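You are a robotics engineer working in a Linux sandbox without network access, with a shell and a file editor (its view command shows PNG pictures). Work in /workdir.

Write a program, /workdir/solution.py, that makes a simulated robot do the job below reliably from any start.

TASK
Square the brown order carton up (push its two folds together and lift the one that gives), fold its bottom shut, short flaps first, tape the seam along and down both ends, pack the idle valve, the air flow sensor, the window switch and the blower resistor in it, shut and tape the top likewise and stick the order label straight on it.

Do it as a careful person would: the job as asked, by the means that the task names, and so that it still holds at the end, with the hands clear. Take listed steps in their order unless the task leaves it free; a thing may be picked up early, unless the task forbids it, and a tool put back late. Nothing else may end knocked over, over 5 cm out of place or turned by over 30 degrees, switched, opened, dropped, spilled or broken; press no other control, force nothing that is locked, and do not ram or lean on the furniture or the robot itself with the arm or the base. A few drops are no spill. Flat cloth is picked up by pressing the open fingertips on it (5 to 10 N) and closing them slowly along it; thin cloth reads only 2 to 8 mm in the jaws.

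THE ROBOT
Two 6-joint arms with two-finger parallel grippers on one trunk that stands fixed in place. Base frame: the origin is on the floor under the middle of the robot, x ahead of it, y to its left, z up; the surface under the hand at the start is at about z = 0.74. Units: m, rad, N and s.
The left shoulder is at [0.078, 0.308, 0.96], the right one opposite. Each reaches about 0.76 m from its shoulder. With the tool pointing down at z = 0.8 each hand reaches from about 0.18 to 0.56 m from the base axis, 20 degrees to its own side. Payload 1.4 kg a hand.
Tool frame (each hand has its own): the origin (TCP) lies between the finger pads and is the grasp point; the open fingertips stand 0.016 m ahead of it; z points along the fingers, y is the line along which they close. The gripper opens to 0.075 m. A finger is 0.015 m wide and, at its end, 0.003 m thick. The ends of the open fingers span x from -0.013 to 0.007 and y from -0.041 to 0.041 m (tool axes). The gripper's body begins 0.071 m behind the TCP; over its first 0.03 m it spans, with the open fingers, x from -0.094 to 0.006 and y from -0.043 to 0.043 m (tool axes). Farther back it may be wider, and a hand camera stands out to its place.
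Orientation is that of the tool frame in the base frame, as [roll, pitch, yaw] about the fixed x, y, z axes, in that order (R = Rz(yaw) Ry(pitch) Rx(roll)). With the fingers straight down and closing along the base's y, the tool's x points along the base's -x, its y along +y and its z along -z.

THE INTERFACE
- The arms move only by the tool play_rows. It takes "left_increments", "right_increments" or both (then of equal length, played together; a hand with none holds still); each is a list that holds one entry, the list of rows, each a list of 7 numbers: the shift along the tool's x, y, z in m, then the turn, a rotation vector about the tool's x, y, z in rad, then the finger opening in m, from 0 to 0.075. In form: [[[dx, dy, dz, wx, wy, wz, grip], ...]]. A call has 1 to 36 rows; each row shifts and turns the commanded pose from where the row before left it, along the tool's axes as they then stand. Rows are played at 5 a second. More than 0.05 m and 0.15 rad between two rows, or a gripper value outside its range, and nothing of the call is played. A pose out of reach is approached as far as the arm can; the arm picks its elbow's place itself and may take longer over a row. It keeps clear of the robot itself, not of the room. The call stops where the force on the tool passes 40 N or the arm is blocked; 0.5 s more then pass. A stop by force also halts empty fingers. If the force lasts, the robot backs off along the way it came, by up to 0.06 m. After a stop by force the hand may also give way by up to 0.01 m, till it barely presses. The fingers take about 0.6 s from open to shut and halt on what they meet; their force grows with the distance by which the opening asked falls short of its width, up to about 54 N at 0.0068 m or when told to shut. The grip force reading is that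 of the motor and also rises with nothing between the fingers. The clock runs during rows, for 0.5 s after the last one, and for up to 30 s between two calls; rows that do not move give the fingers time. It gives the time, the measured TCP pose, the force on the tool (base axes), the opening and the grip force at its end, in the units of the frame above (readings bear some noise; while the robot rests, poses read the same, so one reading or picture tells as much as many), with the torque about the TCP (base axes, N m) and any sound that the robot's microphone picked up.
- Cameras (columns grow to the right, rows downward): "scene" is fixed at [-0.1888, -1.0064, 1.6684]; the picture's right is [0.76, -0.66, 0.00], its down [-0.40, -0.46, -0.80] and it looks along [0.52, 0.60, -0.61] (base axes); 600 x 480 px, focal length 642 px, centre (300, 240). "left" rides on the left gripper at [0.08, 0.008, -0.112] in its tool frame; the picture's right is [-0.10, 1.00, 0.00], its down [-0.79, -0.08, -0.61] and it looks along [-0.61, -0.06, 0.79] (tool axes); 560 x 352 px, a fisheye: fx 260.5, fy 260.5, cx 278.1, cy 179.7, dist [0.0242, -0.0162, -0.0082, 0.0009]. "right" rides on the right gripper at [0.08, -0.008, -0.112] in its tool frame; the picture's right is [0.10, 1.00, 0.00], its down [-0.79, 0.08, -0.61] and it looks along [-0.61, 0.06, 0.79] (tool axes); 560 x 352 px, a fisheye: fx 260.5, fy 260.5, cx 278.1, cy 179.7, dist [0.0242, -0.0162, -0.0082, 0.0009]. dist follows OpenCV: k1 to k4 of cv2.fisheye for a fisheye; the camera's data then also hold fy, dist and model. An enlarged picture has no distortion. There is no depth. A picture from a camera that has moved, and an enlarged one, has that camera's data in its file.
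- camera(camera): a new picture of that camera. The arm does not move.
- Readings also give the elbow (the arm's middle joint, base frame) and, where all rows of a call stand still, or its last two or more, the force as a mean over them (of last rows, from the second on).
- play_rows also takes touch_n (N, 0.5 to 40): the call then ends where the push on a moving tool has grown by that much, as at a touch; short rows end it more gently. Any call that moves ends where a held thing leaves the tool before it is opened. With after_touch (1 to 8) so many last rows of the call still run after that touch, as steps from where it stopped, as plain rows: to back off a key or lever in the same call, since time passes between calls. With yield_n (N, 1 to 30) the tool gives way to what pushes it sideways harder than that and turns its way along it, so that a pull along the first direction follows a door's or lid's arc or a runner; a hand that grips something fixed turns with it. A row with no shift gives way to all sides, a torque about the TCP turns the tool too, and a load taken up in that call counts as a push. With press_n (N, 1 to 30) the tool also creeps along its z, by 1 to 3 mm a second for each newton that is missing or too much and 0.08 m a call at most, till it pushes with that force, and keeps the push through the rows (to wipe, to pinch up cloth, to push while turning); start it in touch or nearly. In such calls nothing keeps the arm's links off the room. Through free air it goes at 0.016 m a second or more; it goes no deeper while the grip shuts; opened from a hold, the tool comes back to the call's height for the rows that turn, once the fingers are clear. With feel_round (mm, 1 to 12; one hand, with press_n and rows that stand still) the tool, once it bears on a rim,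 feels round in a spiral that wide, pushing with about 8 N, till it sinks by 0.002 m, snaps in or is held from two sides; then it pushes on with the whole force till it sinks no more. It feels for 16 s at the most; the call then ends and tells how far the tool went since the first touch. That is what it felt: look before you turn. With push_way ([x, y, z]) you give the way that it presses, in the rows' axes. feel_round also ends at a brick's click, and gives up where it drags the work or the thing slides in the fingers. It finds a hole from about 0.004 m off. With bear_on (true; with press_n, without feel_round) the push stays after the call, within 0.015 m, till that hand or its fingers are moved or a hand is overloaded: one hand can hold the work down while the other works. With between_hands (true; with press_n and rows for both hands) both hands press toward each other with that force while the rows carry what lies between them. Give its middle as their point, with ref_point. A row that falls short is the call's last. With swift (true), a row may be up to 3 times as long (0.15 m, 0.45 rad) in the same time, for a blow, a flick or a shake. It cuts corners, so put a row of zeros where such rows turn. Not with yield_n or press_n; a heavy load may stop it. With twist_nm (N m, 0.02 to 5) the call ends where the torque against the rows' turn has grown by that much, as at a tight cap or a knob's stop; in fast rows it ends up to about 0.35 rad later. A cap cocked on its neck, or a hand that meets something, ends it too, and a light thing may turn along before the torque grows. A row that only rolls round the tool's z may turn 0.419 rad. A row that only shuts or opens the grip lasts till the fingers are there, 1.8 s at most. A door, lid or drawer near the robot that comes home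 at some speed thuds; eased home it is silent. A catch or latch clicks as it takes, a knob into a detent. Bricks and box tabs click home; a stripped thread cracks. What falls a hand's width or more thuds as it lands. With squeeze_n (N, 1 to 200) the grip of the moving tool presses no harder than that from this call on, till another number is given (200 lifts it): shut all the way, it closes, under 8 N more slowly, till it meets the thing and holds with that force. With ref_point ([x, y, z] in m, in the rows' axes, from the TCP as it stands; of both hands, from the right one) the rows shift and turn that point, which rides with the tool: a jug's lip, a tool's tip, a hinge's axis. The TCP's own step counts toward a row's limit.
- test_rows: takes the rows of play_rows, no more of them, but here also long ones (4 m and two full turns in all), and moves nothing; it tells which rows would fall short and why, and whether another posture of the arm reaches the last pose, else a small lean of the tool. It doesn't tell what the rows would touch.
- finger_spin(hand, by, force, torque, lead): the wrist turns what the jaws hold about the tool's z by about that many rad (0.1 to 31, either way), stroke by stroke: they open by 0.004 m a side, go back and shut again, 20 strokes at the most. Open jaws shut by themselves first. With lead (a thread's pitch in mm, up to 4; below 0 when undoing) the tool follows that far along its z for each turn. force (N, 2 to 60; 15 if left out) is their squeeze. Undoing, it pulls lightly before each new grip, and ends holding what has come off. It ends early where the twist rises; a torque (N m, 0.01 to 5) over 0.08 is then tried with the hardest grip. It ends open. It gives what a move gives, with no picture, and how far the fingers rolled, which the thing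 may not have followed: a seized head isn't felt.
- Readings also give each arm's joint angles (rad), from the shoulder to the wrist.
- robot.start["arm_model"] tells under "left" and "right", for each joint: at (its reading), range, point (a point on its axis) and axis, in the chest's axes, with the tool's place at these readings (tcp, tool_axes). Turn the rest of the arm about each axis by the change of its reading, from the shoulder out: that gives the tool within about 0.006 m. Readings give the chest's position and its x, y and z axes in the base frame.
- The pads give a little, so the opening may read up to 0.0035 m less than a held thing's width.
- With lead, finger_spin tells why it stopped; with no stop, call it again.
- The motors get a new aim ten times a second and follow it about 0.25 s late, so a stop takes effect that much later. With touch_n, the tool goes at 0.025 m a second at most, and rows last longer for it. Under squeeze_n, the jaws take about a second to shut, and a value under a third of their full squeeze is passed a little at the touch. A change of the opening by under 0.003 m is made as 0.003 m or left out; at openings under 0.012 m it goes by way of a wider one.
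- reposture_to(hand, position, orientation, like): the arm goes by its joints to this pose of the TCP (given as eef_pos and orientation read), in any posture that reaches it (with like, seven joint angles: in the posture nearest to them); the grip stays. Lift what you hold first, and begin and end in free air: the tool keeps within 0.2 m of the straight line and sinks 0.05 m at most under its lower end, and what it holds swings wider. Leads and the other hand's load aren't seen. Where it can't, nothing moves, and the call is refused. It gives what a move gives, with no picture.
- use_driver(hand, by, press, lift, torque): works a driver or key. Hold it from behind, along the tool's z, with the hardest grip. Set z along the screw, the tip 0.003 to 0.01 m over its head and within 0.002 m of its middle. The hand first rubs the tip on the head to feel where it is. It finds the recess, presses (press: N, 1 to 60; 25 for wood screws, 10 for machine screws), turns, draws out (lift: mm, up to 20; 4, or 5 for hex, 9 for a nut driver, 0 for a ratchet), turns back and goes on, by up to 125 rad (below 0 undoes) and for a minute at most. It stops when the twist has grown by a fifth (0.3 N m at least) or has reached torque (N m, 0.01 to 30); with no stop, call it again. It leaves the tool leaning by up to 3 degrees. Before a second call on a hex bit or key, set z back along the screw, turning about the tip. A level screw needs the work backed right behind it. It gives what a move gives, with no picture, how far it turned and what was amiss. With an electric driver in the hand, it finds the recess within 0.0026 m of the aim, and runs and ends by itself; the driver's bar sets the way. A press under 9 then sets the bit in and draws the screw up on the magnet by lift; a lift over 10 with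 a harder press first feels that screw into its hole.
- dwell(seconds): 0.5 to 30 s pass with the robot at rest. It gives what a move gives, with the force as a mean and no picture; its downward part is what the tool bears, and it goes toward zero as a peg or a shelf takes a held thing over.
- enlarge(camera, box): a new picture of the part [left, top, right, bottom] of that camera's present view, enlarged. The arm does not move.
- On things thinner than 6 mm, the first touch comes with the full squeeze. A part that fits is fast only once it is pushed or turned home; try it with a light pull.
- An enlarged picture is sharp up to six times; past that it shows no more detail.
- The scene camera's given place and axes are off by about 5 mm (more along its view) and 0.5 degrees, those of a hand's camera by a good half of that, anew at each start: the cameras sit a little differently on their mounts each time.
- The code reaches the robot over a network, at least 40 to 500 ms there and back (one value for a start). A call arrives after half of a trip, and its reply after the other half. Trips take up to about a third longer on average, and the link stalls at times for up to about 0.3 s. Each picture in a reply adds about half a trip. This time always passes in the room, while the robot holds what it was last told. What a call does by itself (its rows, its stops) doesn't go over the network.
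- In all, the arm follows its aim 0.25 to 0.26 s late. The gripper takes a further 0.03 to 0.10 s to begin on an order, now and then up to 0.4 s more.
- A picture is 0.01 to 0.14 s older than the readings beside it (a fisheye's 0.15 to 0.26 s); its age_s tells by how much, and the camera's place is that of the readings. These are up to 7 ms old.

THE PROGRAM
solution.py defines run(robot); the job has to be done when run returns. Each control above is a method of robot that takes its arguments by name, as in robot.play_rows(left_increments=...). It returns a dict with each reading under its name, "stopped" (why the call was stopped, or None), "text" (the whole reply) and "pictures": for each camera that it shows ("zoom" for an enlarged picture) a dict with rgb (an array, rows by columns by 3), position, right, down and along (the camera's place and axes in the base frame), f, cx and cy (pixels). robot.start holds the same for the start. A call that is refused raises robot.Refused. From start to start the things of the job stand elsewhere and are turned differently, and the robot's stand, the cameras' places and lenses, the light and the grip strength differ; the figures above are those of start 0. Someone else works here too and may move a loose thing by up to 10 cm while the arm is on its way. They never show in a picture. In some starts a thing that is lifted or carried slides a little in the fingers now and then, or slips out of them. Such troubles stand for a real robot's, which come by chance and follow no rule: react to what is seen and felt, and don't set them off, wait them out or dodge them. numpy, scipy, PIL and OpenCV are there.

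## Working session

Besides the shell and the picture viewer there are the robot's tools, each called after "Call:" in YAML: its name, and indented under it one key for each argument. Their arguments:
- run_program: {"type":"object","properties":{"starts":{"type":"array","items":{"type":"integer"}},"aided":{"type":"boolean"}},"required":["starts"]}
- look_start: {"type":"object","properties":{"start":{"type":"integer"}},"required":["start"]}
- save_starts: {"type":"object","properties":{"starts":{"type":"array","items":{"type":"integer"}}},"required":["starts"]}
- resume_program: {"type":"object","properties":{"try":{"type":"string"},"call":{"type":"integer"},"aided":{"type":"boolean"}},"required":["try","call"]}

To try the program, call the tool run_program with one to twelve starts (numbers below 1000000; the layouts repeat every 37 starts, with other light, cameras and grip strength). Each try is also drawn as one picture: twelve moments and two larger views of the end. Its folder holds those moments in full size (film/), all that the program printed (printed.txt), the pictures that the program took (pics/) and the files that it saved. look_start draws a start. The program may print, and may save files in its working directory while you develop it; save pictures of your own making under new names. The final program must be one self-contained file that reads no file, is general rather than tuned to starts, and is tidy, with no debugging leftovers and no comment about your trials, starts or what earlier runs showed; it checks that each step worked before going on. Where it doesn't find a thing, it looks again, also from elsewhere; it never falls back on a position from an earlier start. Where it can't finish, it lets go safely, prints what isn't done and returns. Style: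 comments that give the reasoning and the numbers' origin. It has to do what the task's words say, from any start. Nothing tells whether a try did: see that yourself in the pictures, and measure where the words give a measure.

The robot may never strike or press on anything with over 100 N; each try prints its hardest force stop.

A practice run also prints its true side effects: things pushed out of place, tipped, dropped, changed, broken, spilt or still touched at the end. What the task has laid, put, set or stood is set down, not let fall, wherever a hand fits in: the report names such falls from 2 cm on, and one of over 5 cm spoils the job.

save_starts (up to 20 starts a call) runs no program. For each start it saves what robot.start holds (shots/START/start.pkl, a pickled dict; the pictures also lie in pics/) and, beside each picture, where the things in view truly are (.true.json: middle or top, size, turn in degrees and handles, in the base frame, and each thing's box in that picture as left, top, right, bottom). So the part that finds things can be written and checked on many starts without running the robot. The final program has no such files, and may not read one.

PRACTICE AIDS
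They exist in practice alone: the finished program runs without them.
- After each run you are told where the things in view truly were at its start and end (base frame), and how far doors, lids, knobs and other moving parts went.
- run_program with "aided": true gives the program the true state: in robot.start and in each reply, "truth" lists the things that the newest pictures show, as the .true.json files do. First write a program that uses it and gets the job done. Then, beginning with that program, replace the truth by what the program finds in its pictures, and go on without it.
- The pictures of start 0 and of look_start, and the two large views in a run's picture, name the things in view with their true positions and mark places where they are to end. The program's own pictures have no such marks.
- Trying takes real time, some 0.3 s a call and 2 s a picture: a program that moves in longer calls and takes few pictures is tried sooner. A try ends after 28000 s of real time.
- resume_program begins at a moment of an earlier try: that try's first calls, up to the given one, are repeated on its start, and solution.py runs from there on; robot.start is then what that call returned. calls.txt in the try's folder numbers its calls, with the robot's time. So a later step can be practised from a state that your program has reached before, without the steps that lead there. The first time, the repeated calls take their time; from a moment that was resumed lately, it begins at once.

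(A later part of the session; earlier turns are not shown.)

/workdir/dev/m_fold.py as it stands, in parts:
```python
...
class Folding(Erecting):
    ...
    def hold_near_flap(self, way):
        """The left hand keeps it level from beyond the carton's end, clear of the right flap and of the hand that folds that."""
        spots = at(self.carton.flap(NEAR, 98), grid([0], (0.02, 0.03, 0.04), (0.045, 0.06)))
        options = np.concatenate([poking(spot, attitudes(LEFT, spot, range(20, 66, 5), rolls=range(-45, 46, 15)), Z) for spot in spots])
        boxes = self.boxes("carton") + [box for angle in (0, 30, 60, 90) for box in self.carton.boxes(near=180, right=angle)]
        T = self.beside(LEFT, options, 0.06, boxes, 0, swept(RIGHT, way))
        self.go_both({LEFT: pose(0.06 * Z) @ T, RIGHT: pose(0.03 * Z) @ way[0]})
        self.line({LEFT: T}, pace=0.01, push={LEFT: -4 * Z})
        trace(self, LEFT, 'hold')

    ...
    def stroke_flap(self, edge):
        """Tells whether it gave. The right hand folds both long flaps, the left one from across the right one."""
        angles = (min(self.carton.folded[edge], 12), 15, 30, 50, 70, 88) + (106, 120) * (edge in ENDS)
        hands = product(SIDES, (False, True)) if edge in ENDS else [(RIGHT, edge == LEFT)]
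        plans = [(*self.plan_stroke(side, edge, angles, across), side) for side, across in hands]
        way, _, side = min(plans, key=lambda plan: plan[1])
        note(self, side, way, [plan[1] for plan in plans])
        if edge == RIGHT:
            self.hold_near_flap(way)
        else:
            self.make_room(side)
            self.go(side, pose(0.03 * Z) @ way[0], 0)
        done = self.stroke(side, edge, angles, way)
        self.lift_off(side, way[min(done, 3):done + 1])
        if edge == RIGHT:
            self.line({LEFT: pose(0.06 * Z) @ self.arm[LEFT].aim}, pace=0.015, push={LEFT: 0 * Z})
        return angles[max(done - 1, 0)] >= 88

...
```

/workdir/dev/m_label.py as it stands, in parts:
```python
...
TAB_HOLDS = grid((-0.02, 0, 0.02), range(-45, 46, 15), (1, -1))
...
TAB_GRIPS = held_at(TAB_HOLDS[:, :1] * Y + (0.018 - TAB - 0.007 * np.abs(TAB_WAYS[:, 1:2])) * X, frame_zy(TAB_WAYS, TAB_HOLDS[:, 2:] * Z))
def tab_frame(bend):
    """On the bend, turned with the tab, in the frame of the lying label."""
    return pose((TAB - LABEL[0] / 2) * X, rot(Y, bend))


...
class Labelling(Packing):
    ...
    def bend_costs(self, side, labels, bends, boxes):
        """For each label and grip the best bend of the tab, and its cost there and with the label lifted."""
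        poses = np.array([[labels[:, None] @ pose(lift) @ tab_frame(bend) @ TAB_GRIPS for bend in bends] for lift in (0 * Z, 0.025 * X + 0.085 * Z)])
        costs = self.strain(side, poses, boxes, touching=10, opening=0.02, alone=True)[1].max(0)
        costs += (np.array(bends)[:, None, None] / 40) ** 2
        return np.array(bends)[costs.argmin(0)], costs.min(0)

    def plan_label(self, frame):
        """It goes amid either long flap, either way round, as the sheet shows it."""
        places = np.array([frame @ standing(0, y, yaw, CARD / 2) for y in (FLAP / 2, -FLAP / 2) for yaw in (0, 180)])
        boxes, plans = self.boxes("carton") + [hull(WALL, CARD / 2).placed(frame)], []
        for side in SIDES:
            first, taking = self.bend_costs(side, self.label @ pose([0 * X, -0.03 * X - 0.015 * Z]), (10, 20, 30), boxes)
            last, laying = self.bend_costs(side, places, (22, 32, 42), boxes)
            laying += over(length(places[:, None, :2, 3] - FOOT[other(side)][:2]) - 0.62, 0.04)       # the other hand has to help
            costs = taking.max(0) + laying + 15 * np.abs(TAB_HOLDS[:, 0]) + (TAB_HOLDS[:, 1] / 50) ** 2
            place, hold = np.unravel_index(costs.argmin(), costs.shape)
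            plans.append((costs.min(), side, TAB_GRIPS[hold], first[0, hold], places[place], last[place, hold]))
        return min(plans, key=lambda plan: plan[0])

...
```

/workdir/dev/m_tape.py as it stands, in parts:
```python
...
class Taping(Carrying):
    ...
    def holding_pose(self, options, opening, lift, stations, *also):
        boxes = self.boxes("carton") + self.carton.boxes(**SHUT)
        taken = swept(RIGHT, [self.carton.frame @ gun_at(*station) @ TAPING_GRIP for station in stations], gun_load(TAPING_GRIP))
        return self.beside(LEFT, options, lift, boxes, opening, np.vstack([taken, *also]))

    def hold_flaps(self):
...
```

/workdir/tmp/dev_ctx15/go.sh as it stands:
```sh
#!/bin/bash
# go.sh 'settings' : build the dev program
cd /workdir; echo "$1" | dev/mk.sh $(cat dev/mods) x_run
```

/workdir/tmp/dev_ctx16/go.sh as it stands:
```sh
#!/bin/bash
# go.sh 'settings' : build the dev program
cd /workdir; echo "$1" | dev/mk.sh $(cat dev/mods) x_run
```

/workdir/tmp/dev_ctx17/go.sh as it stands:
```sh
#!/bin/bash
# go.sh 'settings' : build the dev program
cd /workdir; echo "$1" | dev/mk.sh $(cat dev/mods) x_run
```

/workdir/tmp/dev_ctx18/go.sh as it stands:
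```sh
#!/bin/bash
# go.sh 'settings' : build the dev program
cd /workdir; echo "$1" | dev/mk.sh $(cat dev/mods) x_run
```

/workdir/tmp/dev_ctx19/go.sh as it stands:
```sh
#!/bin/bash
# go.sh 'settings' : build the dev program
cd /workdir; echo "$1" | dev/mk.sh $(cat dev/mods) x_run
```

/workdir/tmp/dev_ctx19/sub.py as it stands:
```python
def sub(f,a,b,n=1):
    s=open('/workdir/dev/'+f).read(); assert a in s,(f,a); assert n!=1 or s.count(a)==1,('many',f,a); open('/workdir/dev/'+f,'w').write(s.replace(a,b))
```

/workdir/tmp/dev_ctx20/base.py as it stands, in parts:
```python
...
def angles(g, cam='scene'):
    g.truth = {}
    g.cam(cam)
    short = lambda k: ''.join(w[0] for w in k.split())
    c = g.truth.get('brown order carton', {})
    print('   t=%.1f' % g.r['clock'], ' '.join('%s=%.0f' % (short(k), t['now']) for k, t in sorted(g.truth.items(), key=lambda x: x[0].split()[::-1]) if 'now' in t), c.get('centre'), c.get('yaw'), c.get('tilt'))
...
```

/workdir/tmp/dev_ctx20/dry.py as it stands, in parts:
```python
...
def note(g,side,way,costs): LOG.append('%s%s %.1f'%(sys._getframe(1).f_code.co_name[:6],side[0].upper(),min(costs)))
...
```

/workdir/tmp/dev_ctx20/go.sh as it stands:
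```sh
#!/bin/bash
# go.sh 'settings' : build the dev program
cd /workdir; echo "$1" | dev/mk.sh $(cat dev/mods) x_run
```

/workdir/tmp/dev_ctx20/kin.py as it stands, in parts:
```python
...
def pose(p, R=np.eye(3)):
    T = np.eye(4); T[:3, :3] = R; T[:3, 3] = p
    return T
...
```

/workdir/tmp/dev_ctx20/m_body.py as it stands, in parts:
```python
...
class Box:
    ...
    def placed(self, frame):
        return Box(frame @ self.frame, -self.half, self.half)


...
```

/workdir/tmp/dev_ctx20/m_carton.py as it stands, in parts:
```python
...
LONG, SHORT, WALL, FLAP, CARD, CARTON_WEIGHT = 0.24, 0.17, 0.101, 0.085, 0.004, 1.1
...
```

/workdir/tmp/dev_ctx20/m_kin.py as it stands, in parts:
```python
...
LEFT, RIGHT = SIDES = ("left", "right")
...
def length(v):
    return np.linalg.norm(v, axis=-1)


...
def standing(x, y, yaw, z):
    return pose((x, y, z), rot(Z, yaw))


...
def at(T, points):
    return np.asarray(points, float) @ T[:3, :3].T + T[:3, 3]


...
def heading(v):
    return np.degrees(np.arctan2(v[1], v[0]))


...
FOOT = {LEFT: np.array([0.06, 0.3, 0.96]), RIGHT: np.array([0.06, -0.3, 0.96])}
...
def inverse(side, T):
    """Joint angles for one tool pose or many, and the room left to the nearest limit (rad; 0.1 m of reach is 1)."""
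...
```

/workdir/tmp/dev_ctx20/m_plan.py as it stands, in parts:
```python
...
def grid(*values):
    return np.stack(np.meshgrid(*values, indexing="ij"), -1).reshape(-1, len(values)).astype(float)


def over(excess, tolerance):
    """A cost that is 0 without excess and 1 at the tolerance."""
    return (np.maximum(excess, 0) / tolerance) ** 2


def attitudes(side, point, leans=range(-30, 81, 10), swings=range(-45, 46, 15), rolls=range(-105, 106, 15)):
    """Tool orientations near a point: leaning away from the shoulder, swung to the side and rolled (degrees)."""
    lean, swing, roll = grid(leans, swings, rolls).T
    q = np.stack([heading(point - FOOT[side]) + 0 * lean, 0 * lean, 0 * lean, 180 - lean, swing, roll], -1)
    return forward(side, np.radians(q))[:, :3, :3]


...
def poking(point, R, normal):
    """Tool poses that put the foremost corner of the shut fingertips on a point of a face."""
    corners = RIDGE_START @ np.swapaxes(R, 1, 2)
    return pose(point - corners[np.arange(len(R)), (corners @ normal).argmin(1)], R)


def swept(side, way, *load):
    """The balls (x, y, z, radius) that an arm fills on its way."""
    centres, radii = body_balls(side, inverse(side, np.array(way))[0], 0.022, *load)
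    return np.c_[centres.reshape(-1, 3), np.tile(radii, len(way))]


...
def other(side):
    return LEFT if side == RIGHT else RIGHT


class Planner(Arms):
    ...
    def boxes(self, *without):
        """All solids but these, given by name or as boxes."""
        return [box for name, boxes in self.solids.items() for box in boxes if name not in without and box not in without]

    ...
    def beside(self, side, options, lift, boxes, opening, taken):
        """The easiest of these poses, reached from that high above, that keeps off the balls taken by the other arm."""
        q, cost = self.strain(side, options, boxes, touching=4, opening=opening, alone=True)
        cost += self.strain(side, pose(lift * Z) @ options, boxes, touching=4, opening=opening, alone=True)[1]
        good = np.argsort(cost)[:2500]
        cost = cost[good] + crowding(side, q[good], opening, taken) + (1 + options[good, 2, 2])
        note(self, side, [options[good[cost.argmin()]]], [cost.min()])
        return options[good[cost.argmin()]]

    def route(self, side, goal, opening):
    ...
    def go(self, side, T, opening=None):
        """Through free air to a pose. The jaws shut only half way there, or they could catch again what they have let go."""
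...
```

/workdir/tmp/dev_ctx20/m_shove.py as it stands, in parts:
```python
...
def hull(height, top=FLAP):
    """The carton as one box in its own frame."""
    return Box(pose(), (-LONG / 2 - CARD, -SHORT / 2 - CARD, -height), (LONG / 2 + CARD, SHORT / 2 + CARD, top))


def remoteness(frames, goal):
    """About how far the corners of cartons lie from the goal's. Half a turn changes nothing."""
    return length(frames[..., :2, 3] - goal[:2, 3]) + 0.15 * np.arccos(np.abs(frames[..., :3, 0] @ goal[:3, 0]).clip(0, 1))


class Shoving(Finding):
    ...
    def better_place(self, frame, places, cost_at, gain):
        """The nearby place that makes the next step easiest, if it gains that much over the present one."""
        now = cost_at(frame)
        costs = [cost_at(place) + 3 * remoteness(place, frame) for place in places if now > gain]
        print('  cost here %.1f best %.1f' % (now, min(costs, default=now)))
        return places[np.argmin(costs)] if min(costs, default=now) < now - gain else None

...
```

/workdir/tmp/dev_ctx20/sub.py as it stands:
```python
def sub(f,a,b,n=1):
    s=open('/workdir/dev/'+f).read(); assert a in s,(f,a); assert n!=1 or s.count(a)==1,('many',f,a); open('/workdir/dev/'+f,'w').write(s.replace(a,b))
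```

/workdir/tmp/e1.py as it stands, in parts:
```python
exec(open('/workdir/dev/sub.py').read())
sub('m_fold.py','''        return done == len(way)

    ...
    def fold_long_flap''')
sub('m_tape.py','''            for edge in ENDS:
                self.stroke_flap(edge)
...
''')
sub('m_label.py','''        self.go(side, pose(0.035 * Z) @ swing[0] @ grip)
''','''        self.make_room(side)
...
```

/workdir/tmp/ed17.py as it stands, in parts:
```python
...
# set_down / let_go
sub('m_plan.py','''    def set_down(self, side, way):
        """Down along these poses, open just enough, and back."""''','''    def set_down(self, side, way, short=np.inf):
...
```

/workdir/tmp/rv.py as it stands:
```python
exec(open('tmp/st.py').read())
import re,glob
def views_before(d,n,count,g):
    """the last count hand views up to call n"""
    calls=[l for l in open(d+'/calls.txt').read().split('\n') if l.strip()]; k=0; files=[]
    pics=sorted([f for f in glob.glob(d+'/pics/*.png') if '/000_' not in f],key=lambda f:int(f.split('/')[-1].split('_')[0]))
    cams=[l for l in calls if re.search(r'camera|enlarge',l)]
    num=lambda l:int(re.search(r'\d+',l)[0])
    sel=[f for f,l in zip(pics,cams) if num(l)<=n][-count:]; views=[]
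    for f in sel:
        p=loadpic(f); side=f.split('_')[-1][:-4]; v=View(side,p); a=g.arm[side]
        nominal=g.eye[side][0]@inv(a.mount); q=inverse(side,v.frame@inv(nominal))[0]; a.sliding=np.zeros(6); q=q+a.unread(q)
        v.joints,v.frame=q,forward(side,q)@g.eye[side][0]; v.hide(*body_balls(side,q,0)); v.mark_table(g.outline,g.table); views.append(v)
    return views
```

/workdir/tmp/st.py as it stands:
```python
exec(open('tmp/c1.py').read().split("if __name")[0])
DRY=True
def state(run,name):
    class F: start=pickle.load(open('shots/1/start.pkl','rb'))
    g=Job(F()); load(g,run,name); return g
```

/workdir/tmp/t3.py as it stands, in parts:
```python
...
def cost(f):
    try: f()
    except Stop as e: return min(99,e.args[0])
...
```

```bash
cd /workdir && cat > tmp/e2.py <<'EOF'
exec(open('/workdir/dev/sub.py').read())
sub('m_fold.py','return angles[max(done - 1, 0)] >= 88','return 88 in angles[:done]')
sub('m_plan.py','''        """The easiest of these poses, reached from that high above, that keeps off the balls taken by the other arm."""''',
'''        """The easiest of these poses, reached from that high above, that keeps off the balls taken by the other arm, and its cost."""''')
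sub('m_plan.py','''        note(self, side, [options[good[cost.argmin()]]], [cost.min()])
        return options[good[cost.argmin()]]
''','''        return options[good[cost.argmin()]], cost.min()
''')
sub('m_fold.py','''        T = self.beside(LEFT, options, 0.06, boxes, 0, swept(RIGHT, way))
''','''        T = self.beside(LEFT, options, 0.06, boxes, 0, swept(RIGHT, way))[0]
''')
sub('m_tape.py','''np.vstack([taken, *also]))
''','''np.vstack([taken, *also]))[0]
''')
sub('m_label.py','''    def plan_label(self, frame):''','''    def plan_press(self, place, side, grip, spots, rolls):
        """How the other hand presses the label on at one of these spots while this one holds it, and the cost."""
        helper = other(side)
        options = np.concatenate([poking(spot, attitudes(helper, spot, range(-20, 61, 10), rolls=rolls), Z) for spot in at(place, spots)])
        return self.beside(helper, options, 0.03, self.boxes("carton"), 0, swept(side, [place @ tab_frame(32) @ grip]))

    def plan_label(self, frame):''')
EOF
python3 tmp/e2.py; grep -n "beside(" dev/m_*.py; dev/go.sh ''; cat > tmp/t1.py <<'EOF'
exec(open('tmp/rv.py').read())
import builtins,time; P=builtins.print
import glob,os
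for d in sorted(glob.glob('runs/110_*')+glob.glob('runs/106_*')):
    if not os.path.exists(d+'/s11.pkl'): continue
    g=state(os.path.basename(d),'laid' if os.path.exists(d+'/laid.pkl') else 's11')
    if g.label_hold is None: continue
    side,grip,bend=g.label_hold; place=g.carton.frame@g.label_on_carton
    t=time.time(); c1=g.plan_press(place,side,grip,grid((0.03,0.045),(-0.02,0,0.02),[0]),range(-105,106,15))[1]; t1=time.time()-t
    t=time.time(); c2=g.plan_press(place,side,grip,grid([0.045],(-0.02,0.02),[0]),range(-90,91,45))[1]; t2=time.time()-t
    t=time.time(); pl=g.plan_label(g.carton.frame); t3=time.time()-t
    P(d,side,bend,g.carton.frame[:2,3].round(3),round(heading(g.carton.frame[:3,0])),'lab',g.label_on_carton[1,3].round(2),round(heading(g.label_on_carton[:3,0])),'hold',TAB_HOLDS[np.abs(TAB_GRIPS-grip).sum((1,2)).argmin()],'%.1f %.1f  t %.2f %.2f plan %.1f t %.2f'%(c1,c2,t1,t2,pl[0],t3))
EOF
ls runs/110_start147 | head -40 | tr '\n' ' '; timeout 500 python3 tmp/t1.py
```

```text
dev/m_fold.py:61:        T = self.beside(LEFT, options, 0.06, boxes, 0, swept(RIGHT, way))[0]
dev/m_label.py:43:        return self.beside(helper, options, 0.03, self.boxes("carton"), 0, swept(side, [place @ tab_frame(32) @ grip]))
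dev/m_label.py:105:        press = self.beside(helper, options, 0.03, self.boxes(), 0, swept(side, [swing[-1] @ grip], self.arm[side].load))
dev/m_plan.py:117:    def beside(self, side, options, lift, boxes, opening, taken):
dev/m_tape.py:215:        return self.beside(LEFT, options, lift, boxes, opening, np.vstack([taken, *also]))[0]
dev/m_tape.py:243:    def hold_beside(self):
dev/m_tape.py:294:        self.hold_beside()
calls.txt film film.png found.pkl hand0288.png hand0595.png laid.pkl log.txt part0408.jpg part0427.jpg part0446.jpg part0463.jpg part0477.jpg pics printed.txt ready0.pkl ready0_263.pkl ready4.pkl s10.pkl s11.pkl s2.pkl s3.pkl s4.pkl s5.pkl s6.pkl s7.pkl s8.pkl s9.pkl seen0036.jpg seen0057.jpg seen0102.jpg seen0116.jpg seen0130.jpg seen0144.jpg seen0159.jpg seen0170.jpg seen0184.jpg seen0196.jpg seen0204.jpg seen0210.jpg runs/106_start128 left 22 [ 0.495 -0.162] -49 lab 0.04 0 hold [  0.02 -30.    -1.  ] 0.0 0.0  t 0.28 0.03 plan 1.2 t 0.03
runs/106_start131 left 32 [ 0.512 -0.179] -32 lab -0.04 0 hold [  0. -15.   1.] 0.0 0.0  t 0.25 0.03 plan 0.9 t 0.04
runs/106_start136 left 32 [ 0.48 -0.19] -52 lab -0.04 0 hold [  0. -15.   1.] 0.0 0.0  t 0.28 0.03 plan 0.9 t 0.03
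runs/106_start137 right 32 [ 0.451 -0.187] -56 lab -0.04 0 hold [ 0. 15. -1.] 2.5 5.3  t 0.11 0.02 plan 0.9 t 0.04
runs/106_start138 left 32 [ 0.485 -0.163] -52 lab 0.04 0 hold [ 0. 15. -1.] 0.0 0.0  t 0.23 0.03 plan 1.1 t 0.04
runs/106_start139 left 22 [ 0.496 -0.135] -45 lab 0.04 0 hold [  0.02 -30.    -1.  ] 0.0 0.0  t 0.22 0.03 plan 1.0 t 0.04
runs/106_start141 left 22 [ 0.525 -0.137] -46 lab -0.04 0 hold [-0.02 30.    1.  ] 0.0 0.0  t 0.25 0.03 plan 1.0 t 0.04
runs/106_start142 left 32 [ 0.468 -0.215] -48 lab -0.04 0 hold [  0. -15.   1.] 0.0 0.0  t 0.30 0.03 plan 1.1 t 0.04
runs/110_start125 left 22 [ 0.386 -0.4  ] -47 lab 0.04 0 hold [  0.02 -30.    -1.  ] 0.0 0.0  t 0.29 0.03 plan 2.7 t 0.03
runs/110_start140 left 32 [ 0.528 -0.149] -40 lab -0.04 0 hold [  0. -15.   1.] 0.0 0.0  t 0.24 0.03 plan 0.9 t 0.03
runs/110_start143 left 22 [ 0.39  -0.268] -67 lab 0.04 0 hold [  0.02 -30.    -1.  ] 0.0 0.0  t 0.31 0.04 plan 1.5 t 0.04
runs/110_start144 left 32 [ 0.434 -0.255] -61 lab 0.04 0 hold [  0.02 -15.    -1.  ] 0.0 0.0  t 0.29 0.03 plan 1.3 t 0.04
runs/110_start145 left 22 [ 0.458 -0.223] -54 lab 0.04 0 hold [  0.02 -30.    -1.  ] 0.0 0.0  t 0.26 0.03 plan 1.0 t 0.04
runs/110_start146 left 22 [ 0.448 -0.243] -53 lab 0.04 0 hold [  0.02 -30.    -1.  ] 0.0 0.0  t 0.26 0.03 plan 1.0 t 0.04
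runs/110_start147 right 32 [ 0.353 -0.276] -78 lab -0.04 0 hold [-0.02 15.   -1.  ] 2.8 4.6  t 0.11 0.02 plan 1.9 t 0.04
runs/110_start148 left 32 [ 0.489 -0.185] -51 lab -0.04 0 hold [  0. -30.   1.] 0.0 0.0  t 0.28 0.03 plan 1.1 t 0.04
runs/110_start150 left 32 [ 0.451 -0.2  ] -48 lab -0.04 0 hold [  0. -15.   1.] 0.0 0.0  t 0.30 0.04 plan 1.1 t 0.04
runs/110_start151 left 22 [ 0.445 -0.237] -52 lab 0.04 0 hold [  0. -45.  -1.] 0.0 0.0  t 0.27 0.03 plan 1.4 t 0.04
```

```bash
cd /workdir && cat > tmp/t1.py <<'EOF'
exec(open('tmp/rv.py').read())
import builtins,time; P=builtins.print
for d in ('106_start137','110_start147'):
    g=state(d,'laid'); side,grip,bend=g.label_hold; place=g.carton.frame@g.label_on_carton; helper=other(side)
    for leans,swings in ((range(-20,61,10),range(-45,46,15)),(range(-20,71,10),range(-75,76,15))):
        spots=grid((0.03,0.045),(-0.02,0,0.02),[0])
        options = np.concatenate([poking(spot, attitudes(helper, spot, leans, swings), Z) for spot in at(place, spots)])
        T,c=g.beside(helper, options, 0.03, g.boxes(), 0, swept(side, [place @ tab_frame(bend) @ grip],g.arm[side].load))
        P(d,c,np.degrees(inverse(helper,T)[0]).round())
    g=state(d,'s11'); frame=g.carton.frame
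    P(g.label[:3,3],heading(g.label[:3,0]),frame[:2,3],heading(frame[:3,0]))
    places = np.array([frame @ standing(0, y, yaw, CARD / 2) for y in (FLAP / 2, -FLAP / 2) for yaw in (0, 180)])
    boxes = g.boxes("carton") + [hull(WALL, CARD / 2).placed(frame)]
    for side in SIDES:
        first, taking = g.bend_costs(side, g.label @ pose([0 * X, -0.03 * X - 0.015 * Z]), (10, 20, 30), boxes)
        last, laying = g.bend_costs(side, places, (22, 32, 42), boxes)
        P(side,taking.max(0).min(),laying.min(),(taking.max(0)+laying).min())
EOF
timeout 500 python3 tmp/t1.py
```

```text
106_start137 2.909840438846441 [-45.  65.  48.  29. -20. -83.]
106_start137 2.909840438846441 [-45.  65.  48.  29. -20. -83.]
[0.5604 0.2159 0.8136] 3.714244606383866 [ 0.4506 -0.1872] -55.66481458555556
left 0.06310091132784582 0.3221129332872207 0.3852138446157644
right 0.0625 0.6703558751764157 0.7328558751764157
110_start147 3.6295575390908863 [-77.  66.  52.   5.  39.   9.]
110_start147 3.6295575390908863 [-77.  66.  52.   5.  39.   9.]
[ 0.6181 -0.0642  0.8106] 35.71448348099941 [ 0.4067 -0.2675] -66.82880150933184
left 8.072508788956501 0.6812116512432057 16.308118570797202
right 0.5787733478603632 0.6720702526862793 3.2159684665414145
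```

```bash
cd /workdir && cat > tmp/e3.py <<'EOF'
exec(open('/workdir/dev/sub.py').read())
s=open('/workdir/dev/m_label.py').read()
a=s.index('    def plan_press('); b=s.index('    def plan_label(')
open('/workdir/dev/m_label.py','w').write(s[:a]+s[b:])
sub('m_label.py','''self.arm[side].load))
        self.go(helper''','''self.arm[side].load))[0]
        self.go(helper''')
sub('m_label.py','''            laying += over(length(places[:, None, :2, 3] - FOOT[other(side)][:2]) - 0.62, 0.04)       # the other hand has to help
''','''            # The other hand has to help, and the left one hardly gets past the right arm for that.
            laying += over(length(places[:, None, :2, 3] - FOOT[other(side)][:2]) - 0.62, 0.04) + 3 * (side == RIGHT)
''')
EOF
python3 tmp/e3.py; dev/go.sh ''; cat > tmp/t1.py <<'EOF'
exec(open('tmp/rv.py').read())
import builtins,time; P=builtins.print
g=state('110_start147','s11'); frame=g.carton.frame
for _ in range(3):
    places, room = g.places(heading(frame[:3, 0]) + np.array([-15, 0, 15, 30]))
    for n,st in ((150,10),(300,4)):
        pl=places[np.argsort(over(0.1 - room, 0.04) + 6 * remoteness(places, frame))[:n:st]]
        goal = g.better_place(frame, pl, lambda place: g.plan_label(place)[0], 1.5)
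        P(n,g.plan_label(frame)[:2], goal is not None and (goal[:2,3],heading(goal[:3,0]),g.plan_label(goal)[:2]))
    if goal is None: break
    frame=goal
EOF
timeout 500 python3 tmp/t1.py
```

```text
  cost here 8.3 best 1.9
150 (np.float64(8.341230212776903), 'right') (array([ 0.36, -0.3 ]), np.float64(-66.82880150933184), (np.float64(1.7045365435265527), 'left'))
  cost here 8.3 best 1.9
300 (np.float64(8.341230212776903), 'right') (array([ 0.36 , -0.275]), np.float64(-51.82880150933184), (np.float64(1.6336674118949288), 'left'))
  cost here 1.6 best 2.9
150 (np.float64(1.6336674118949288), 'left') False
  cost here 1.6 best 1.3
300 (np.float64(1.6336674118949288), 'left') False
```

```bash
cd /workdir && dev/go.sh "
LAST=5; LIMIT=700
_ff=Job.fold_flaps
def ff(g):
    if not hasattr(g,'bent'):
        g.bent=1; g.spread_flap(RIGHT,-24); print('=== provoked')
    _ff(g)
Job.fold_flaps=ff
"
```

```text
(no output)
```

Call:
run_program:
  starts: [150,151]
  aided: true

```text
start 150: the program did not end by itself; ended at 581 s after 269 calls; force stops 0; side effects: wj carton back bottom is still touched; picture: runs/111_start150/film.png
truly, at the start (base frame, m): brown order carton middle [0.357, -0.234, 0.737], turned -85.0 degrees; idle valve middle [0.457, -0.018, 0.754], turned 14.0 degrees; brown order carton inside top [0.313, -0.238, 0.824], turned -85.0 degrees; air flow sensor middle [0.325, 0.133, 0.749], turned 167.0 degrees; window switch middle [0.36, 0.055, 0.751], turned -8.0 degrees; blower resistor middle [0.426, 0.206, 0.751], turned 163.0 degrees; order label middle [0.56, 0.063, 0.811], turned -86.0 degrees; brown order carton left wall middle [0.354, -0.199, 0.744], turned to 2.0 degrees (shut 90.0, open 0.0); brown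 order carton left bottom flap middle [0.265, -0.207, 0.744], turned to 0.0 degrees (shut 90.0, open 0.0); brown order carton front bottom flap middle [0.264, -0.242, 0.737], turned to 0.0 degrees (shut 90.0, open 0.0); brown order carton left top flap middle [0.444, -0.192, 0.744], turned to 0.0 degrees (shut 90.0, open 0.0); brown order carton front top flap middle [0.451, -0.226, 0.737], turned to 0.0 degrees (shut 90.0, open 0.0); brown order carton back wall middle [0.372, -0.404, 0.747], turned to 178.0 degrees (shut 90.0, open 0.0); brown order carton back bottom flap middle [0.278, -0.412, 0.747], turned to 0.0 degrees (shut 90.0, open 0.0); brown order carton back top flap middle [0.465, -0.396, 0.747], turned to 0.0 degrees (shut 90.0, open 0.0); red tape gun middle [0.353, -0.604, 0.765], turned 15.0 degrees
truly, at the end (base frame, m): brown order carton middle [0.34, -0.335, 0.872], turned -50.0 degrees; idle valve middle [0.457, -0.018, 0.754], turned 14.0 degrees; brown order carton inside top [0.407, -0.279, 0.917], turned -50.0 degrees; air flow sensor middle [0.325, 0.133, 0.749], turned 167.0 degrees; window switch middle [0.36, 0.055, 0.751], turned -8.0 degrees; blower resistor middle [0.426, 0.206, 0.751], turned 163.0 degrees; order label middle [0.56, 0.063, 0.811], turned -86.0 degrees; brown order carton back bottom flap middle [0.444, -0.256, 0.922], turned to 90.3 degrees (shut 90.0, open 0.0); brown order carton left bottom flap middle [0.357, -0.222, 0.919], turned to 90.0 degrees (shut 90.0, open 0.0); brown order carton front bottom flap middle [0.364, -0.315, 0.953], turned to 44.9 degrees (shut 90.0, open 0.0); brown order carton back wall middle [0.478, -0.229, 0.872], turned to 92.3 degrees (shut 90.0, open 0.0); brown order carton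 right bottom flap middle [0.461, -0.341, 0.915], turned to 94.7 degrees (shut 90.0, open 0.0); brown order carton left wall middle [0.331, -0.188, 0.872], turned to 87.7 degrees (shut 90.0, open 0.0); brown order carton right wall middle [0.487, -0.375, 0.872], turned to 87.7 degrees (shut 90.0, open 0.0); brown order carton back top flap middle [0.477, -0.229, 0.778], turned to 0.5 degrees (shut 90.0, open 0.0); brown order carton left top flap middle [0.331, -0.188, 0.782], turned to 0.0 degrees (shut 90.0, open 0.0)
truly, parts that move: brown order carton left wall turns from 90 (shut) to 0 (open) degrees: 2 at the start, 2 to 135 on the way, 87.7 at the end; brown order carton left bottom flap turns from 90 (shut) to 0 (open) degrees: 0 at the start, 0 to 119 on the way, 90 at the end; brown order carton front bottom flap turns from 90 (shut) to 0 (open) degrees: 0 at the start, -18.3 to 90.6 on the way, 44.9 at the end; brown order carton left top flap turns from 90 (shut) to 0 (open) degrees: 0 at the start, 0 to 0 on the way, 0 at the end; brown order carton front top flap turns from 90 (shut) to 0 (open) degrees: 0 at the start, -5.7 to 2.2 on the way, 2 at the end; brown order carton back wall turns from 90 (shut) to 0 (open) degrees: 178 at the start, 45 to 178 on the way, 92.3 at the end; brown order carton back bottom flap turns from 90 (shut) to 0 (open) degrees: 0 at the start, -12.9 to 90.3 on the way, 90.3 at the end; brown order carton back top flap turns from 90 (shut) to 0 (open) degrees: 0 at the start, -6.4 to 6.3 on the way, 0.5 at the end

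start 151: the program did not end by itself; ended at 558 s after 220 calls; force stops 0; side effects: none; picture: runs/111_start151/film.png
truly, at the start (base frame, m): brown order carton middle [0.402, -0.369, 0.747], turned -110.0 degrees; idle valve middle [0.398, 0.056, 0.763], turned 34.0 degrees; brown order carton inside top [0.36, -0.354, 0.833], turned -110.0 degrees; air flow sensor middle [0.337, -0.088, 0.758], turned 26.0 degrees; window switch middle [0.632, -0.018, 0.76], turned -141.0 degrees; blower resistor middle [0.469, -0.097, 0.76], turned 140.0 degrees; order label middle [0.642, -0.147, 0.82], turned -105.0 degrees; brown order carton front bottom flap middle [0.314, -0.337, 0.747], turned to 0.0 degrees (shut 90.0, open 0.0); brown order carton left bottom flap middle [0.33, -0.305, 0.753], turned to 0.0 degrees (shut 90.0, open 0.0); brown order carton left wall middle [0.414, -0.336, 0.753], turned to 2.0 degrees (shut 90.0, open 0.0); brown order carton back bottom flap middle [0.256, -0.496, 0.756], turned to 0.0 degrees (shut 90.0, open 0.0); brown order carton back wall middle [0.344, -0.529, 0.756], turned to 178.0 degrees (shut 90.0, open 0.0); brown order carton right bottom flap middle [0.247, -0.531, 0.75], turned to -0.0 degrees (shut 90.0, open 0.0); brown order carton right wall middle [0.332, -0.562, 0.75], turned to 2.0 degrees (shut 90.0, open 0.0); brown order carton front top flap middle [0.49, -0.402, 0.747], turned to 0.0 degrees (shut 90.0, open 0.0); brown order carton left top flap middle [0.499, -0.367, 0.753], turned to 0.0 degrees (shut 90.0, open 0.0)
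truly, at the end (base frame, m): brown order carton middle [0.353, -0.346, 0.881], turned -47.0 degrees; idle valve middle [0.398, 0.056, 0.763], turned 34.0 degrees; brown order carton inside top [0.416, -0.287, 0.926], turned -47.0 degrees; air flow sensor middle [0.337, -0.088, 0.758], turned 26.0 degrees; window switch middle [0.632, -0.018, 0.76], turned -141.0 degrees; blower resistor middle [0.469, -0.097, 0.76], turned 140.0 degrees; order label middle [0.642, -0.147, 0.82], turned -105.0 degrees; brown order carton front bottom flap middle [0.376, -0.325, 0.962], turned to 46.2 degrees (shut 90.0, open 0.0); brown order carton back bottom flap middle [0.481, -0.227, 0.975], turned to -1.2 degrees (shut 90.0, open 0.0); brown order carton left bottom flap middle [0.363, -0.229, 0.93], turned to 87.1 degrees (shut 90.0, open 0.0); brown order carton right bottom flap middle [0.47, -0.344, 0.924], turned to 94.9 degrees (shut 90.0, open 0.0); brown order carton back wall middle [0.48, -0.228, 0.881], turned to 90.2 degrees (shut 90.0, open 0.0); brown order carton left wall middle [0.333, -0.198, 0.881], turned to 89.8 degrees (shut 90.0, open 0.0); brown order carton front top flap middle [0.354, -0.345, 0.787], turned to 1.7 degrees (shut 90.0, open 0.0); brown order carton back top flap middle [0.48, -0.227, 0.787], turned to -0.5 degrees (shut 90.0, open 0.0); brown order carton left top flap middle [0.333, -0.198, 0.791], turned to -0.6 degrees (shut 90.0, open 0.0)
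truly, parts that move: brown order carton front bottom flap turns from 90 (shut) to 0 (open) degrees: 0 at the start, -13.6 to 90.7 on the way, 46.2 at the end; brown order carton left bottom flap turns from 90 (shut) to 0 (open) degrees: 0 at the start, 0 to 121.9 on the way, 87.1 at the end; brown order carton left wall turns from 90 (shut) to 0 (open) degrees: 2 at the start, 2 to 135 on the way, 89.8 at the end; brown order carton back bottom flap turns from 90 (shut) to 0 (open) degrees: 0 at the start, -11.2 to 3 on the way, -1.2 at the end; brown order carton back wall turns from 90 (shut) to 0 (open) degrees: 178 at the start, 45 to 178 on the way, 90.2 at the end; brown order carton right bottom flap turns from 90 (shut) to 0 (open) degrees: -0 at the start, -1.9 to 156.4 on the way, 94.9 at the end; brown order carton right wall turns from 90 (shut) to 0 (open) degrees: 2 at the start, 2 to 135 on the way, 89.8 at the end; brown order carton front top flap turns from 90 (shut) to 0 (open) degrees: 0 at the start, -5.4 to 2.1 on the way, 1.7 at the end
```

```bash
cd /workdir; for s in 150 151; do sed -n '/== 4/,$p' runs/111_start$s/log.txt | grep -v "^$" | cut -c1-170 | head -60; tail -3 runs/111_start$s/printed.txt; echo; done
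```

```text
== 4 folding the bottom [115] t=251
spread_flap right[3.14 0.38] [(22, -34, 54)]
   r bent err [6. 3. 1.] [-5. -4. 12.]
   t=268.3 fbf=23 lw=87  box [ 0.413 -0.268  0.872] yaw -50.7 z [-0. -0. -1.]
  seen [129] t=279 match 0.973 [ 0.425 -0.274  0.87 ] yaw -49.2 shear -3.4 moved [ 8. -2.] | true fbf=6 lw=87 [14. -3. -2.] 1.7
   t=279.1 fbf=6 lw=87  box [ 0.411 -0.271  0.872] yaw -51.1 z [-0. -0. -1.]
=== provoked
  work cost 1.2
workplace right[1.31] [(54, 64, -34)]
stroke_flap right[0.12  inf 0.06 0.6 ] [(54, -74, 63), (55, -68, 58), (54, -62, 53), (49, -71, 57), (43, -67, 63), (39, -65, 62), (32, -52, 64), (30, -40, 60)]
   r 0.0 err [-4. -5. -2.] [-2.  1.  6.]
   r 15 err [-2.  0. -0.] [-3. -0.  6.]
   r 30 err [-0.  3.  8.] [-5.  0. 10.]
   r 50 err [ 9. 11. 27.] [-4.  1. 14.]
  seen [143] t=306 match 0.977 [ 0.462 -0.308  0.87 ] yaw -44.1 shear 7.7 moved [ 38. -34.] | true fbf=8 lw=100 [20. -9. -1.] 3.1
spread_flap right[1.01 0.62] [(33, -53, 51)]
   r bent err [ 5.  3. -1.] [ 1. -2. 12.]
   t=325.2 bbf=-13 fbf=8 btf=-6 lw=91  box [ 0.447 -0.297  0.882] yaw -43.5 z [-0.08 -0.08 -0.99]
  seen [158] t=336 match 0.968 [ 0.452 -0.305  0.87 ] yaw -46.8 shear 3.0 moved [-11.   3.] | true fbf=8 lw=91 [10. -5. -2.] -2.9
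   t=336.1 fbf=8 lw=91  box [ 0.442 -0.301  0.872] yaw -44.0 z [ 0.  0. -1.]
spread_flap right[191.18   0.06] [(17, -11, 32)]
   r bent err [-3. -3. -1.] [ 1. -2. 14.]
   t=355.5 fbf=-18 ftf=-6 lw=90  box [ 0.44  -0.307  0.877] yaw -46.3 z [ 0.05  0.05 -1.  ]
  seen [176] t=366 match 0.966 [ 0.45  -0.313  0.87 ] yaw -48.2 shear 2.9 moved [-2. -8.] | true fbf=-4 lw=90 [ 8. -8. -2.] -2.2
   t=366.3 fbf=-4 lw=90  box [ 0.442 -0.305  0.872] yaw -45.9 z [-0. -0. -1.]
  work cost 4.1
workplace right[1.4] [(54, 64, -34)]
carry_towards right[   0.04 1000.   1000.  ] [(16, -12, 36), (14, -14, 45)]
   r pinch 0.0030 err [ 0. -1. -0.] [ 5. -2.  2.]
   r over 0.0030 err [-3. -3. -1.] [ 5. -1.  1.]
  seen [193] t=393 match 0.968 [ 0.415 -0.279  0.87 ] yaw -49.8 shear -0.3 moved [-5. -4.] | true lw=90 [ 9. -3. -2.] -0.8
  work cost 1.5
workplace right[1.31] [(54, 64, -34)]
stroke_flap right[0.13  inf 0.05 3.  ] [(51, -75, 66), (53, -69, 59), (53, -63, 54), (48, -72, 58), (42, -67, 64), (39, -66, 63), (31, -52, 65), (30, -40, 60)]
   r 0.0 err [-4. -5. -3.] [-1.  1.  6.]
   r 15 err [-4. -5. -3.] [-4. -1.  6.]
   r 30 err [-4. -6. -4.] [-3. -1.  7.]
   r 50 err [-4. -3. -6.] [-2. -4.  4.]
   r 70 err [-7. -4. -7.] [-1. -4.  2.]
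   r 88 err [-8. -2. -9.] [-3. -2.  2.]
   r 106 err [-8. -3. -5.] [-2. -2.  1.]
   r 120 err [-7. -4. -4.] [-4. -2.  1.]
  seen [207] t=424 match 0.975 [ 0.416 -0.267  0.87 ] yaw -48.0 shear -2.2 moved [ 2. 12.] | true lbf=64 lw=89 [15. -1. -2.] 1.9
stroke_flap right[   inf 170.63    inf   1.29] [(44, -16, -94), (43, -18, -92), (42, -20, -89), (36, -21, -86), (31, -20, -83), (24, -6, -78), (20, -3, -70), (15, -2, -71
   r 0.0 err [-4.  2. -5.] [0. 1. 5.]
   r 15 err [-3.  2. -4.] [ 6. -1.  6.]
   r 30 err [-3.  1. -2.] [ 3. -1.  7.]
   r 50 err [-8.  3. -9.] [-1.  1.  6.]
   r 70 err [-7. -2. -9.] [ 2. -2.  4.]
   r 88 err [-8. -5. -5.] [-4. -1.  1.]
   r 106 err [5. 5. 3.] [-3.  1.  1.]
   r 120 err [5. 5. 2.] [-3.  2.  2.]
  seen [222] t=460 match 0.912 [ 0.414 -0.273  0.87 ] yaw -48.4 shear -0.4 moved [-3. -6.] | true lbf=64 rbf=63 lw=88 [ 7.  0. -2.] -0.3
squeeze_crease right[2238.      3.43] [(13, 8, -50), (9, 12, -52), (9, 12, -51), (9, 12, -51), (13, 9, -52)]
   r 160 err [-7.  1. -5.] [ 3. -1.  1.]
  seen [233] t=496 match 0.945 [ 0.417 -0.282  0.87 ] yaw -45.2 shear 0.1 moved [ 3. -9.] | true lbf=64 rbf=95 lw=90 [10.  1. -2.] -1.0
  work cost 2.5
workplace right[1.34] [(54, 64, -34)]
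carry_towards right[   0.04 1000.   1000.  ] [(16, -13, 38), (14, -15, 45)]
   r pinch 0.0030 err [-0. -1. -0.] [2. 0. 1.]

== 4 folding the bottom [76] t=210
spread_flap right[4.26 0.29] [(25, -32, 48)]
   r bent err [6. 4. 1.] [-4. -4. 14.]
   t=233.6 fbf=22 lw=84  box [ 0.415 -0.261  0.881] yaw -47.8 z [-0.  0. -1.]
  seen [91] t=247 match 0.969 [ 0.428 -0.256  0.872] yaw -45.6 shear -4.5 moved [2. 7.] | true fbf=7 lw=84 [15.  7. -9.] 2.4
   t=247.1 fbf=7 lw=84  box [ 0.413 -0.263  0.881] yaw -47.8 z [-0.  0. -1.]
=== provoked
  work cost 3.4
workplace right[2.79] [(50, 66, -37)]
stroke_flap right[0.11  inf 0.06 0.65] [(47, -71, 76), (49, -65, 78), (49, -60, 73), (44, -70, 68), (43, -67, 63), (40, -65, 62), (32, -52, 64), (30, -40, 60)]
   r 0.0 err [-3. -6. -2.] [-2. -0.  7.]
   r 15 err [-2. -1.  0.] [-2.  2.  9.]
   r 30 err [4. 4. 9.] [-5.  2. 10.]
   r 50 err [12. 13. 29.] [-6.  2. 13.]
  seen [105] t=279 match 0.972 [ 0.473 -0.285  0.872] yaw -37.7 shear 11.6 moved [ 45. -30.] | true fbf=9 lw=100 [16.  6. -9.] -0.6
spread_flap right[1.21 0.62] [(37, -51, 46)]
   r bent err [ 6.  6. -4.] [ 2. -1. 12.]
   t=301.6 bbf=-11 fbf=9 btf=-5 lw=91  box [ 0.455 -0.282  0.892] yaw -38.3 z [-0.08 -0.1  -0.99]
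  seen [121] t=315 match 0.963 [ 0.461 -0.277  0.872] yaw -38.0 shear 2.0 moved [-12.   8.] | true fbf=9 lw=91 [16.  9. -9.] 0.9
   t=315.0 fbf=9 lw=91  box [ 0.446 -0.286  0.881] yaw -38.9 z [ 0.  0. -1.]
spread_flap right[183.79   0.06] [(18, -10, 28)]
   r bent err [-5. -1. -2.] [ 1. -4. 13.]
   t=337.6 fbf=-14 ftf=-5 lw=90  box [ 0.446 -0.288  0.894] yaw -39.2 z [ 0.09  0.12 -0.99]
  seen [139] t=351 match 0.980 [ 0.466 -0.28   0.872] yaw -38.2 shear 1.1 moved [ 5. -3.] | true lw=90 [16.  5. -9.] 1.7
   t=351.0 lw=90  box [ 0.45  -0.285  0.881] yaw -40.0 z [-0. -0. -1.]
  work cost 16.9
workplace right[2.83] [(50, 66, -37)]
carry_towards right[   0.04 1000.   1000.  ] [(17, -11, 31), (15, -13, 39)]
   r pinch 0.0029 err [-1.  0.  0.] [ 3. -1.  2.]
   r over 0.0029 err [-2. -2.  1.] [ 5. -2.  2.]
  seen [156] t=383 match 0.970 [ 0.44  -0.277  0.872] yaw -45.0 shear -0.3 moved [-0. -2.] | true lw=89 [17.  7. -9.] 1.3
  work cost 2.7
workplace right[2.74] [(50, 66, -37)]
stroke_flap right[0.24  inf 0.1  2.04] [(39, -73, 14), (44, -68, 15), (45, -63, 18), (41, -71, 30), (36, -67, 35), (33, -65, 43), (31, -52, 45), (30, -40, 41)]
   r 0.0 err [-2. -3. -1.] [-1.  0.  6.]
   r 15 err [-3. -1. -2.] [-2.  3.  7.]
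   r 30 err [-1. -3. -3.] [2. 1. 9.]
   r 50 err [ -2.  -0. -12.] [-3. -3.  3.]
   r 70 err [ -5.   3. -15.] [-4. -3.  1.]
   r 88 err [ -6.   2. -14.] [-1.  1.  4.]
   r 106 err [ -6.  -0. -10.] [0. 1. 2.]
   r 120 err [-6. -1. -9.] [-3. -1.  2.]
  seen [170] t=419 match 0.979 [ 0.432 -0.264  0.872] yaw -42.5 shear -1.6 moved [-8. 13.] | true lbf=67 lw=89 [18.  9. -9.] 4.8
stroke_flap right[   inf 179.04    inf   1.31] [(44, -15, -94), (43, -17, -92), (43, -19, -90), (37, -20, -87), (31, -20, -85), (25, -5, -79), (20, -3, -72), (15, -2, -72
   r 0.0 err [ 1.  1. -3.] [0. 0. 6.]
   r 15 err [ 0.  2. -1.] [ 5. -1.  7.]
   r 30 err [-2.  5. -1.] [ 3. -1.  9.]
   r 50 err [-11.   4. -21.] [ 1. -1.  5.]
   r 70 err [ -6.  -1. -13.] [ 1. -2.  4.]
   r 88 err [-7. -5. -7.] [-5. -1.  2.]
   r 106 err [7. 7. 1.] [-3.  1.  2.]
   r 120 err [5. 7. 1.] [-4.  1.  2.]
  seen [185] t=458 match 0.919 [ 0.433 -0.273  0.872] yaw -44.7 shear -0.5 moved [ 2. -9.] | true lbf=67 rbf=66 lw=88 [14.  9. -9.] 1.7
squeeze_crease right[2463.45    3.49] [(14, 2, -52), (10, 5, -53), (6, 8, -54), (6, 8, -54), (10, 5, -54)]
   r 160 err [-7.  1. -6.] [ 4. -2.  2.]
  seen [195] t=492 match 0.968 [ 0.44  -0.284  0.872] yaw -40.7 shear -1.8 moved [  7. -10.] | true lbf=67 rbf=95 lw=89 [17. 11. -9.] 1.4
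  work cost 16.6
workplace right[2.78] [(50, 66, -37)]
carry_towards right[   0.04 1000.   1000.  ] [(17, -11, 33), (15, -13, 40)]
   r pinch 0.0029 err [-0. -1.  0.] [ 3. -0.  1.]
```

```bash
cd /workdir && cat dev/guard.py; python3 dev/strip.py tmp/final.py; awk 'length>140 {print NR": "length": "$0}' tmp/final.py; sed -n 1,60p dev/m_kin.py
```

```text
import os as _os, sys as _sys, threading as _th
def _kill():
    print('WATCHDOG'); _sys.stdout.flush(); _os._exit(3)
_t = _th.Timer(float(globals().get('LIMIT', 900)), _kill); _t.daemon = True; _t.start()
undefined set()
never used {'minimize', 'least_squares'} set()
unused in drag {'cost'}
unused in open_carton {'cost'}
unused in carry_towards {'cost'}
unused in quarter_turn {'cost'}
unused in tape_seam {'trouble'}
unused in stow {'cost'}
unused in lay_ready {'cost'}
unused in handle_part {'trouble'}
unused in true_grip {'load'}
unused in smooth_label {'cost'}
unused in fetch_label {'cost'}
unused in persist {'trouble'}
2655 lines; longest 170 ; over 140: 26 ; over 120: 156
301: 141:         """paths: joint angles by side, one per row. push: the force to exert at the end. grip: the opening, or several from start to end."""
609: 145:         clouds = [np.vstack([backed[room > 0.03][:count], np.clip(more, LOW + 0.1, HIGH - 0.1)]) for count, more in ((150, loose), (12, raised))]
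727: 141:             sure = np.minimum((self.warmth - np.interp(self.light, (0.15, 0.4), (0.53, 0.46))) / 0.1, np.maximum(1.2 - self.warmth, 0) / 0.1)
1004: 142:         """The corners of the tape, which is 0.048 wide, along the seam or down the ends, unless that point sees it edge on or from behind."""
1206: 146:         contrast = np.array([[np.ptp(view.sample(np.where(view.hidden, np.nan, view.light), at(standing(*guess), slots * (way, 1, 1)), np.nan), 0)
1267: 157:             if 0.0006 < len(cells) * CELL ** 2 < 0.009 and (sides > (0.04, 0.016)).all() and min(length(cells[0] - FOOT[side][:2]) for side in SIDES) < 0.85:
1273: 145:         self.expect_parts([part for part, match, area in sorted(found, key=lambda fitted: -fitted[2]) if match > 0.15 and area > pixels][:count])
1347: 148:         return self.easiest(side, options, [pose(-0.018 * inward), pose(0.03 * Z - 0.018 * inward), *moves], boxes, over(10 - rise(R, -inward), 45),
1479: 142:         lift, second = self.easiest(lifter, options, [fold_arc(flat, angle) for angle in (90, 45, 136)] + [pose(0.01 * along)], boxes, liking,
1503: 142:             places = all_standing(np.arange(0.36, 0.55, 0.025), np.arange(-0.45, 0, 0.025), np.clip(yaw, (-100, -115), (-80, -70)), top[2, 3])
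1506: 155:             goal = self.better_place(top, places[np.argsort(costs)[:50:2]], lambda place: self.plan_opening(place @ inv(FLAT_TOP))[3], 1.3 + 0.2 * attempt)
1527: 154:                 found, match = fit(patches_of(views, "card", at(self.flat, 0.05 * (X + Z)), 0.3), lambda *place: corners_of(model(*place)), found, spread)
1581: 147:             self.line({stopper: pose(z * Z) @ stop, lifter: pose(0.014 * along + z * Z) @ lift}, pace=0.003, push=dict.fromkeys(SIDES, -force * Z))
1619: 147:         self.line({side: [on_top(angle) for angle in np.linspace(until, 105, 4)] + [pose(0.035 * Z) @ on_top(95)]}, pace=0.012, push={side: 0 * Z})
1864: 145:         self.expect(Carton(frames[-1] @ pose(R=rot(Z, 180 * (frames[-1][:3, 0] @ goal[:3, 0] < 0))), carton.height, carton.shear, carton.folded))
1943: 148:                 places = places[np.argsort(over(0.08 - room, 0.04) + over(places[:, 0, 3] - FARTHEST, 0.04) + 8 * remoteness(places, frame))[:60:5]]
2000: 152:         costs[costs < 30] += self.strain(RIGHT, poses, self.boxes("carton", "gun"), opening=0.022, alone=True, load=gun_load(TAPING_GRIP)[2:])[1].max(1)
2078: 142:                 self.gun = self.draw_in(self.gun, self.solids["gun"], GUN_TOP, 14, lambda places: self.grip_costs(places, PLAIN_GRIPS).min(1))
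2082: 147:         room = {name: np.min([box.distance(corners).min(1) for box in boxes], 0) for name, boxes in self.solids.items() if boxes and name != "gun"}
2187: 148:         options = np.concatenate([held_at(spot, attitudes(LEFT, spot, range(10, 61, 5), range(-60, 46, 15), range(-90, 91, 30))) for spot in spots])
2387: 144:         places = places[np.min([box.distance(places[:, :3, 3]) for box in others] + [within(self.outline, places[:, :3, 3]) + 0.01], 0) > 0.055]
2389: 144:         later = np.minimum((self.part_costs(RIGHT, places, PART_GRIPS[second], k) + wanted[second]).min(1), bearable) + remoteness(places, part)
2390: 143:         later += sum(over(0.1 - box.distance(places[:, :3, 3]), 0.035) for box in [hull(self.carton.height).placed(site), *self.solids["gun"]])
2495: 149:         poses = np.array([[labels[:, None] @ pose(lift) @ tab_frame(bend) @ TAB_GRIPS for bend in bends] for lift in (0 * Z, 0.025 * X + 0.085 * Z)])
2592: 159:             found, match = fit(patches_of(views, "paper", place[:3, 3], 0.1), lambda *move: [Box(place @ standing(*move, 0), -LABEL / 2, LABEL / 2).corners()],
2626: 170:                 ("standing it up", self.stand_up), ("folding the bottom", self.fold_flaps), ("taping the bottom", self.tape_seam), ("turning it over", self.turn_upright),
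import re
from contextlib import suppress
from itertools import product

import numpy as np
import cv2
from scipy.optimize import least_squares, minimize
from scipy.sparse.csgraph import dijkstra
from scipy.spatial.distance import cdist
from scipy.spatial.transform import Rotation

LEFT, RIGHT = SIDES = ("left", "right")
X, Y, Z = np.eye(3)


class Failed(Exception):
    """A step did not work and could not be put right."""


class Missed(Failed):
    """A thing was not where it had been seen, has left the jaws or is in the way. Worth another try."""


# ------------------------------------------------------------------ geometry

def length(v):
    return np.linalg.norm(v, axis=-1)


def unit(v):
    v = np.asarray(v, float)
    return v / (length(v)[..., None] + 1e-12)


def dot(a, b):
    return (np.asarray(a) * b).sum(-1)


def cross(a, b):
    a, b = np.asarray(a), np.asarray(b)
    return a[..., [1, 2, 0]] * b[..., [2, 0, 1]] - a[..., [2, 0, 1]] * b[..., [1, 2, 0]]


def turn_by(vector):
    return cv2.Rodrigues(np.asarray(vector, float))[0]


def turn_of(R):
    return Rotation.from_matrix(R).as_rotvec()


def rot(axis, degrees):
    return turn_by(unit(axis) * np.radians(degrees))


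def pose(p=(0, 0, 0), R=np.eye(3)):
    T = np.zeros(np.broadcast_shapes(np.shape(p)[:-1], np.shape(R)[:-2]) + (4, 4))
    T[..., :3, :3], T[..., :3, 3], T[..., 3, 3] = R, p, 1
    return T
```

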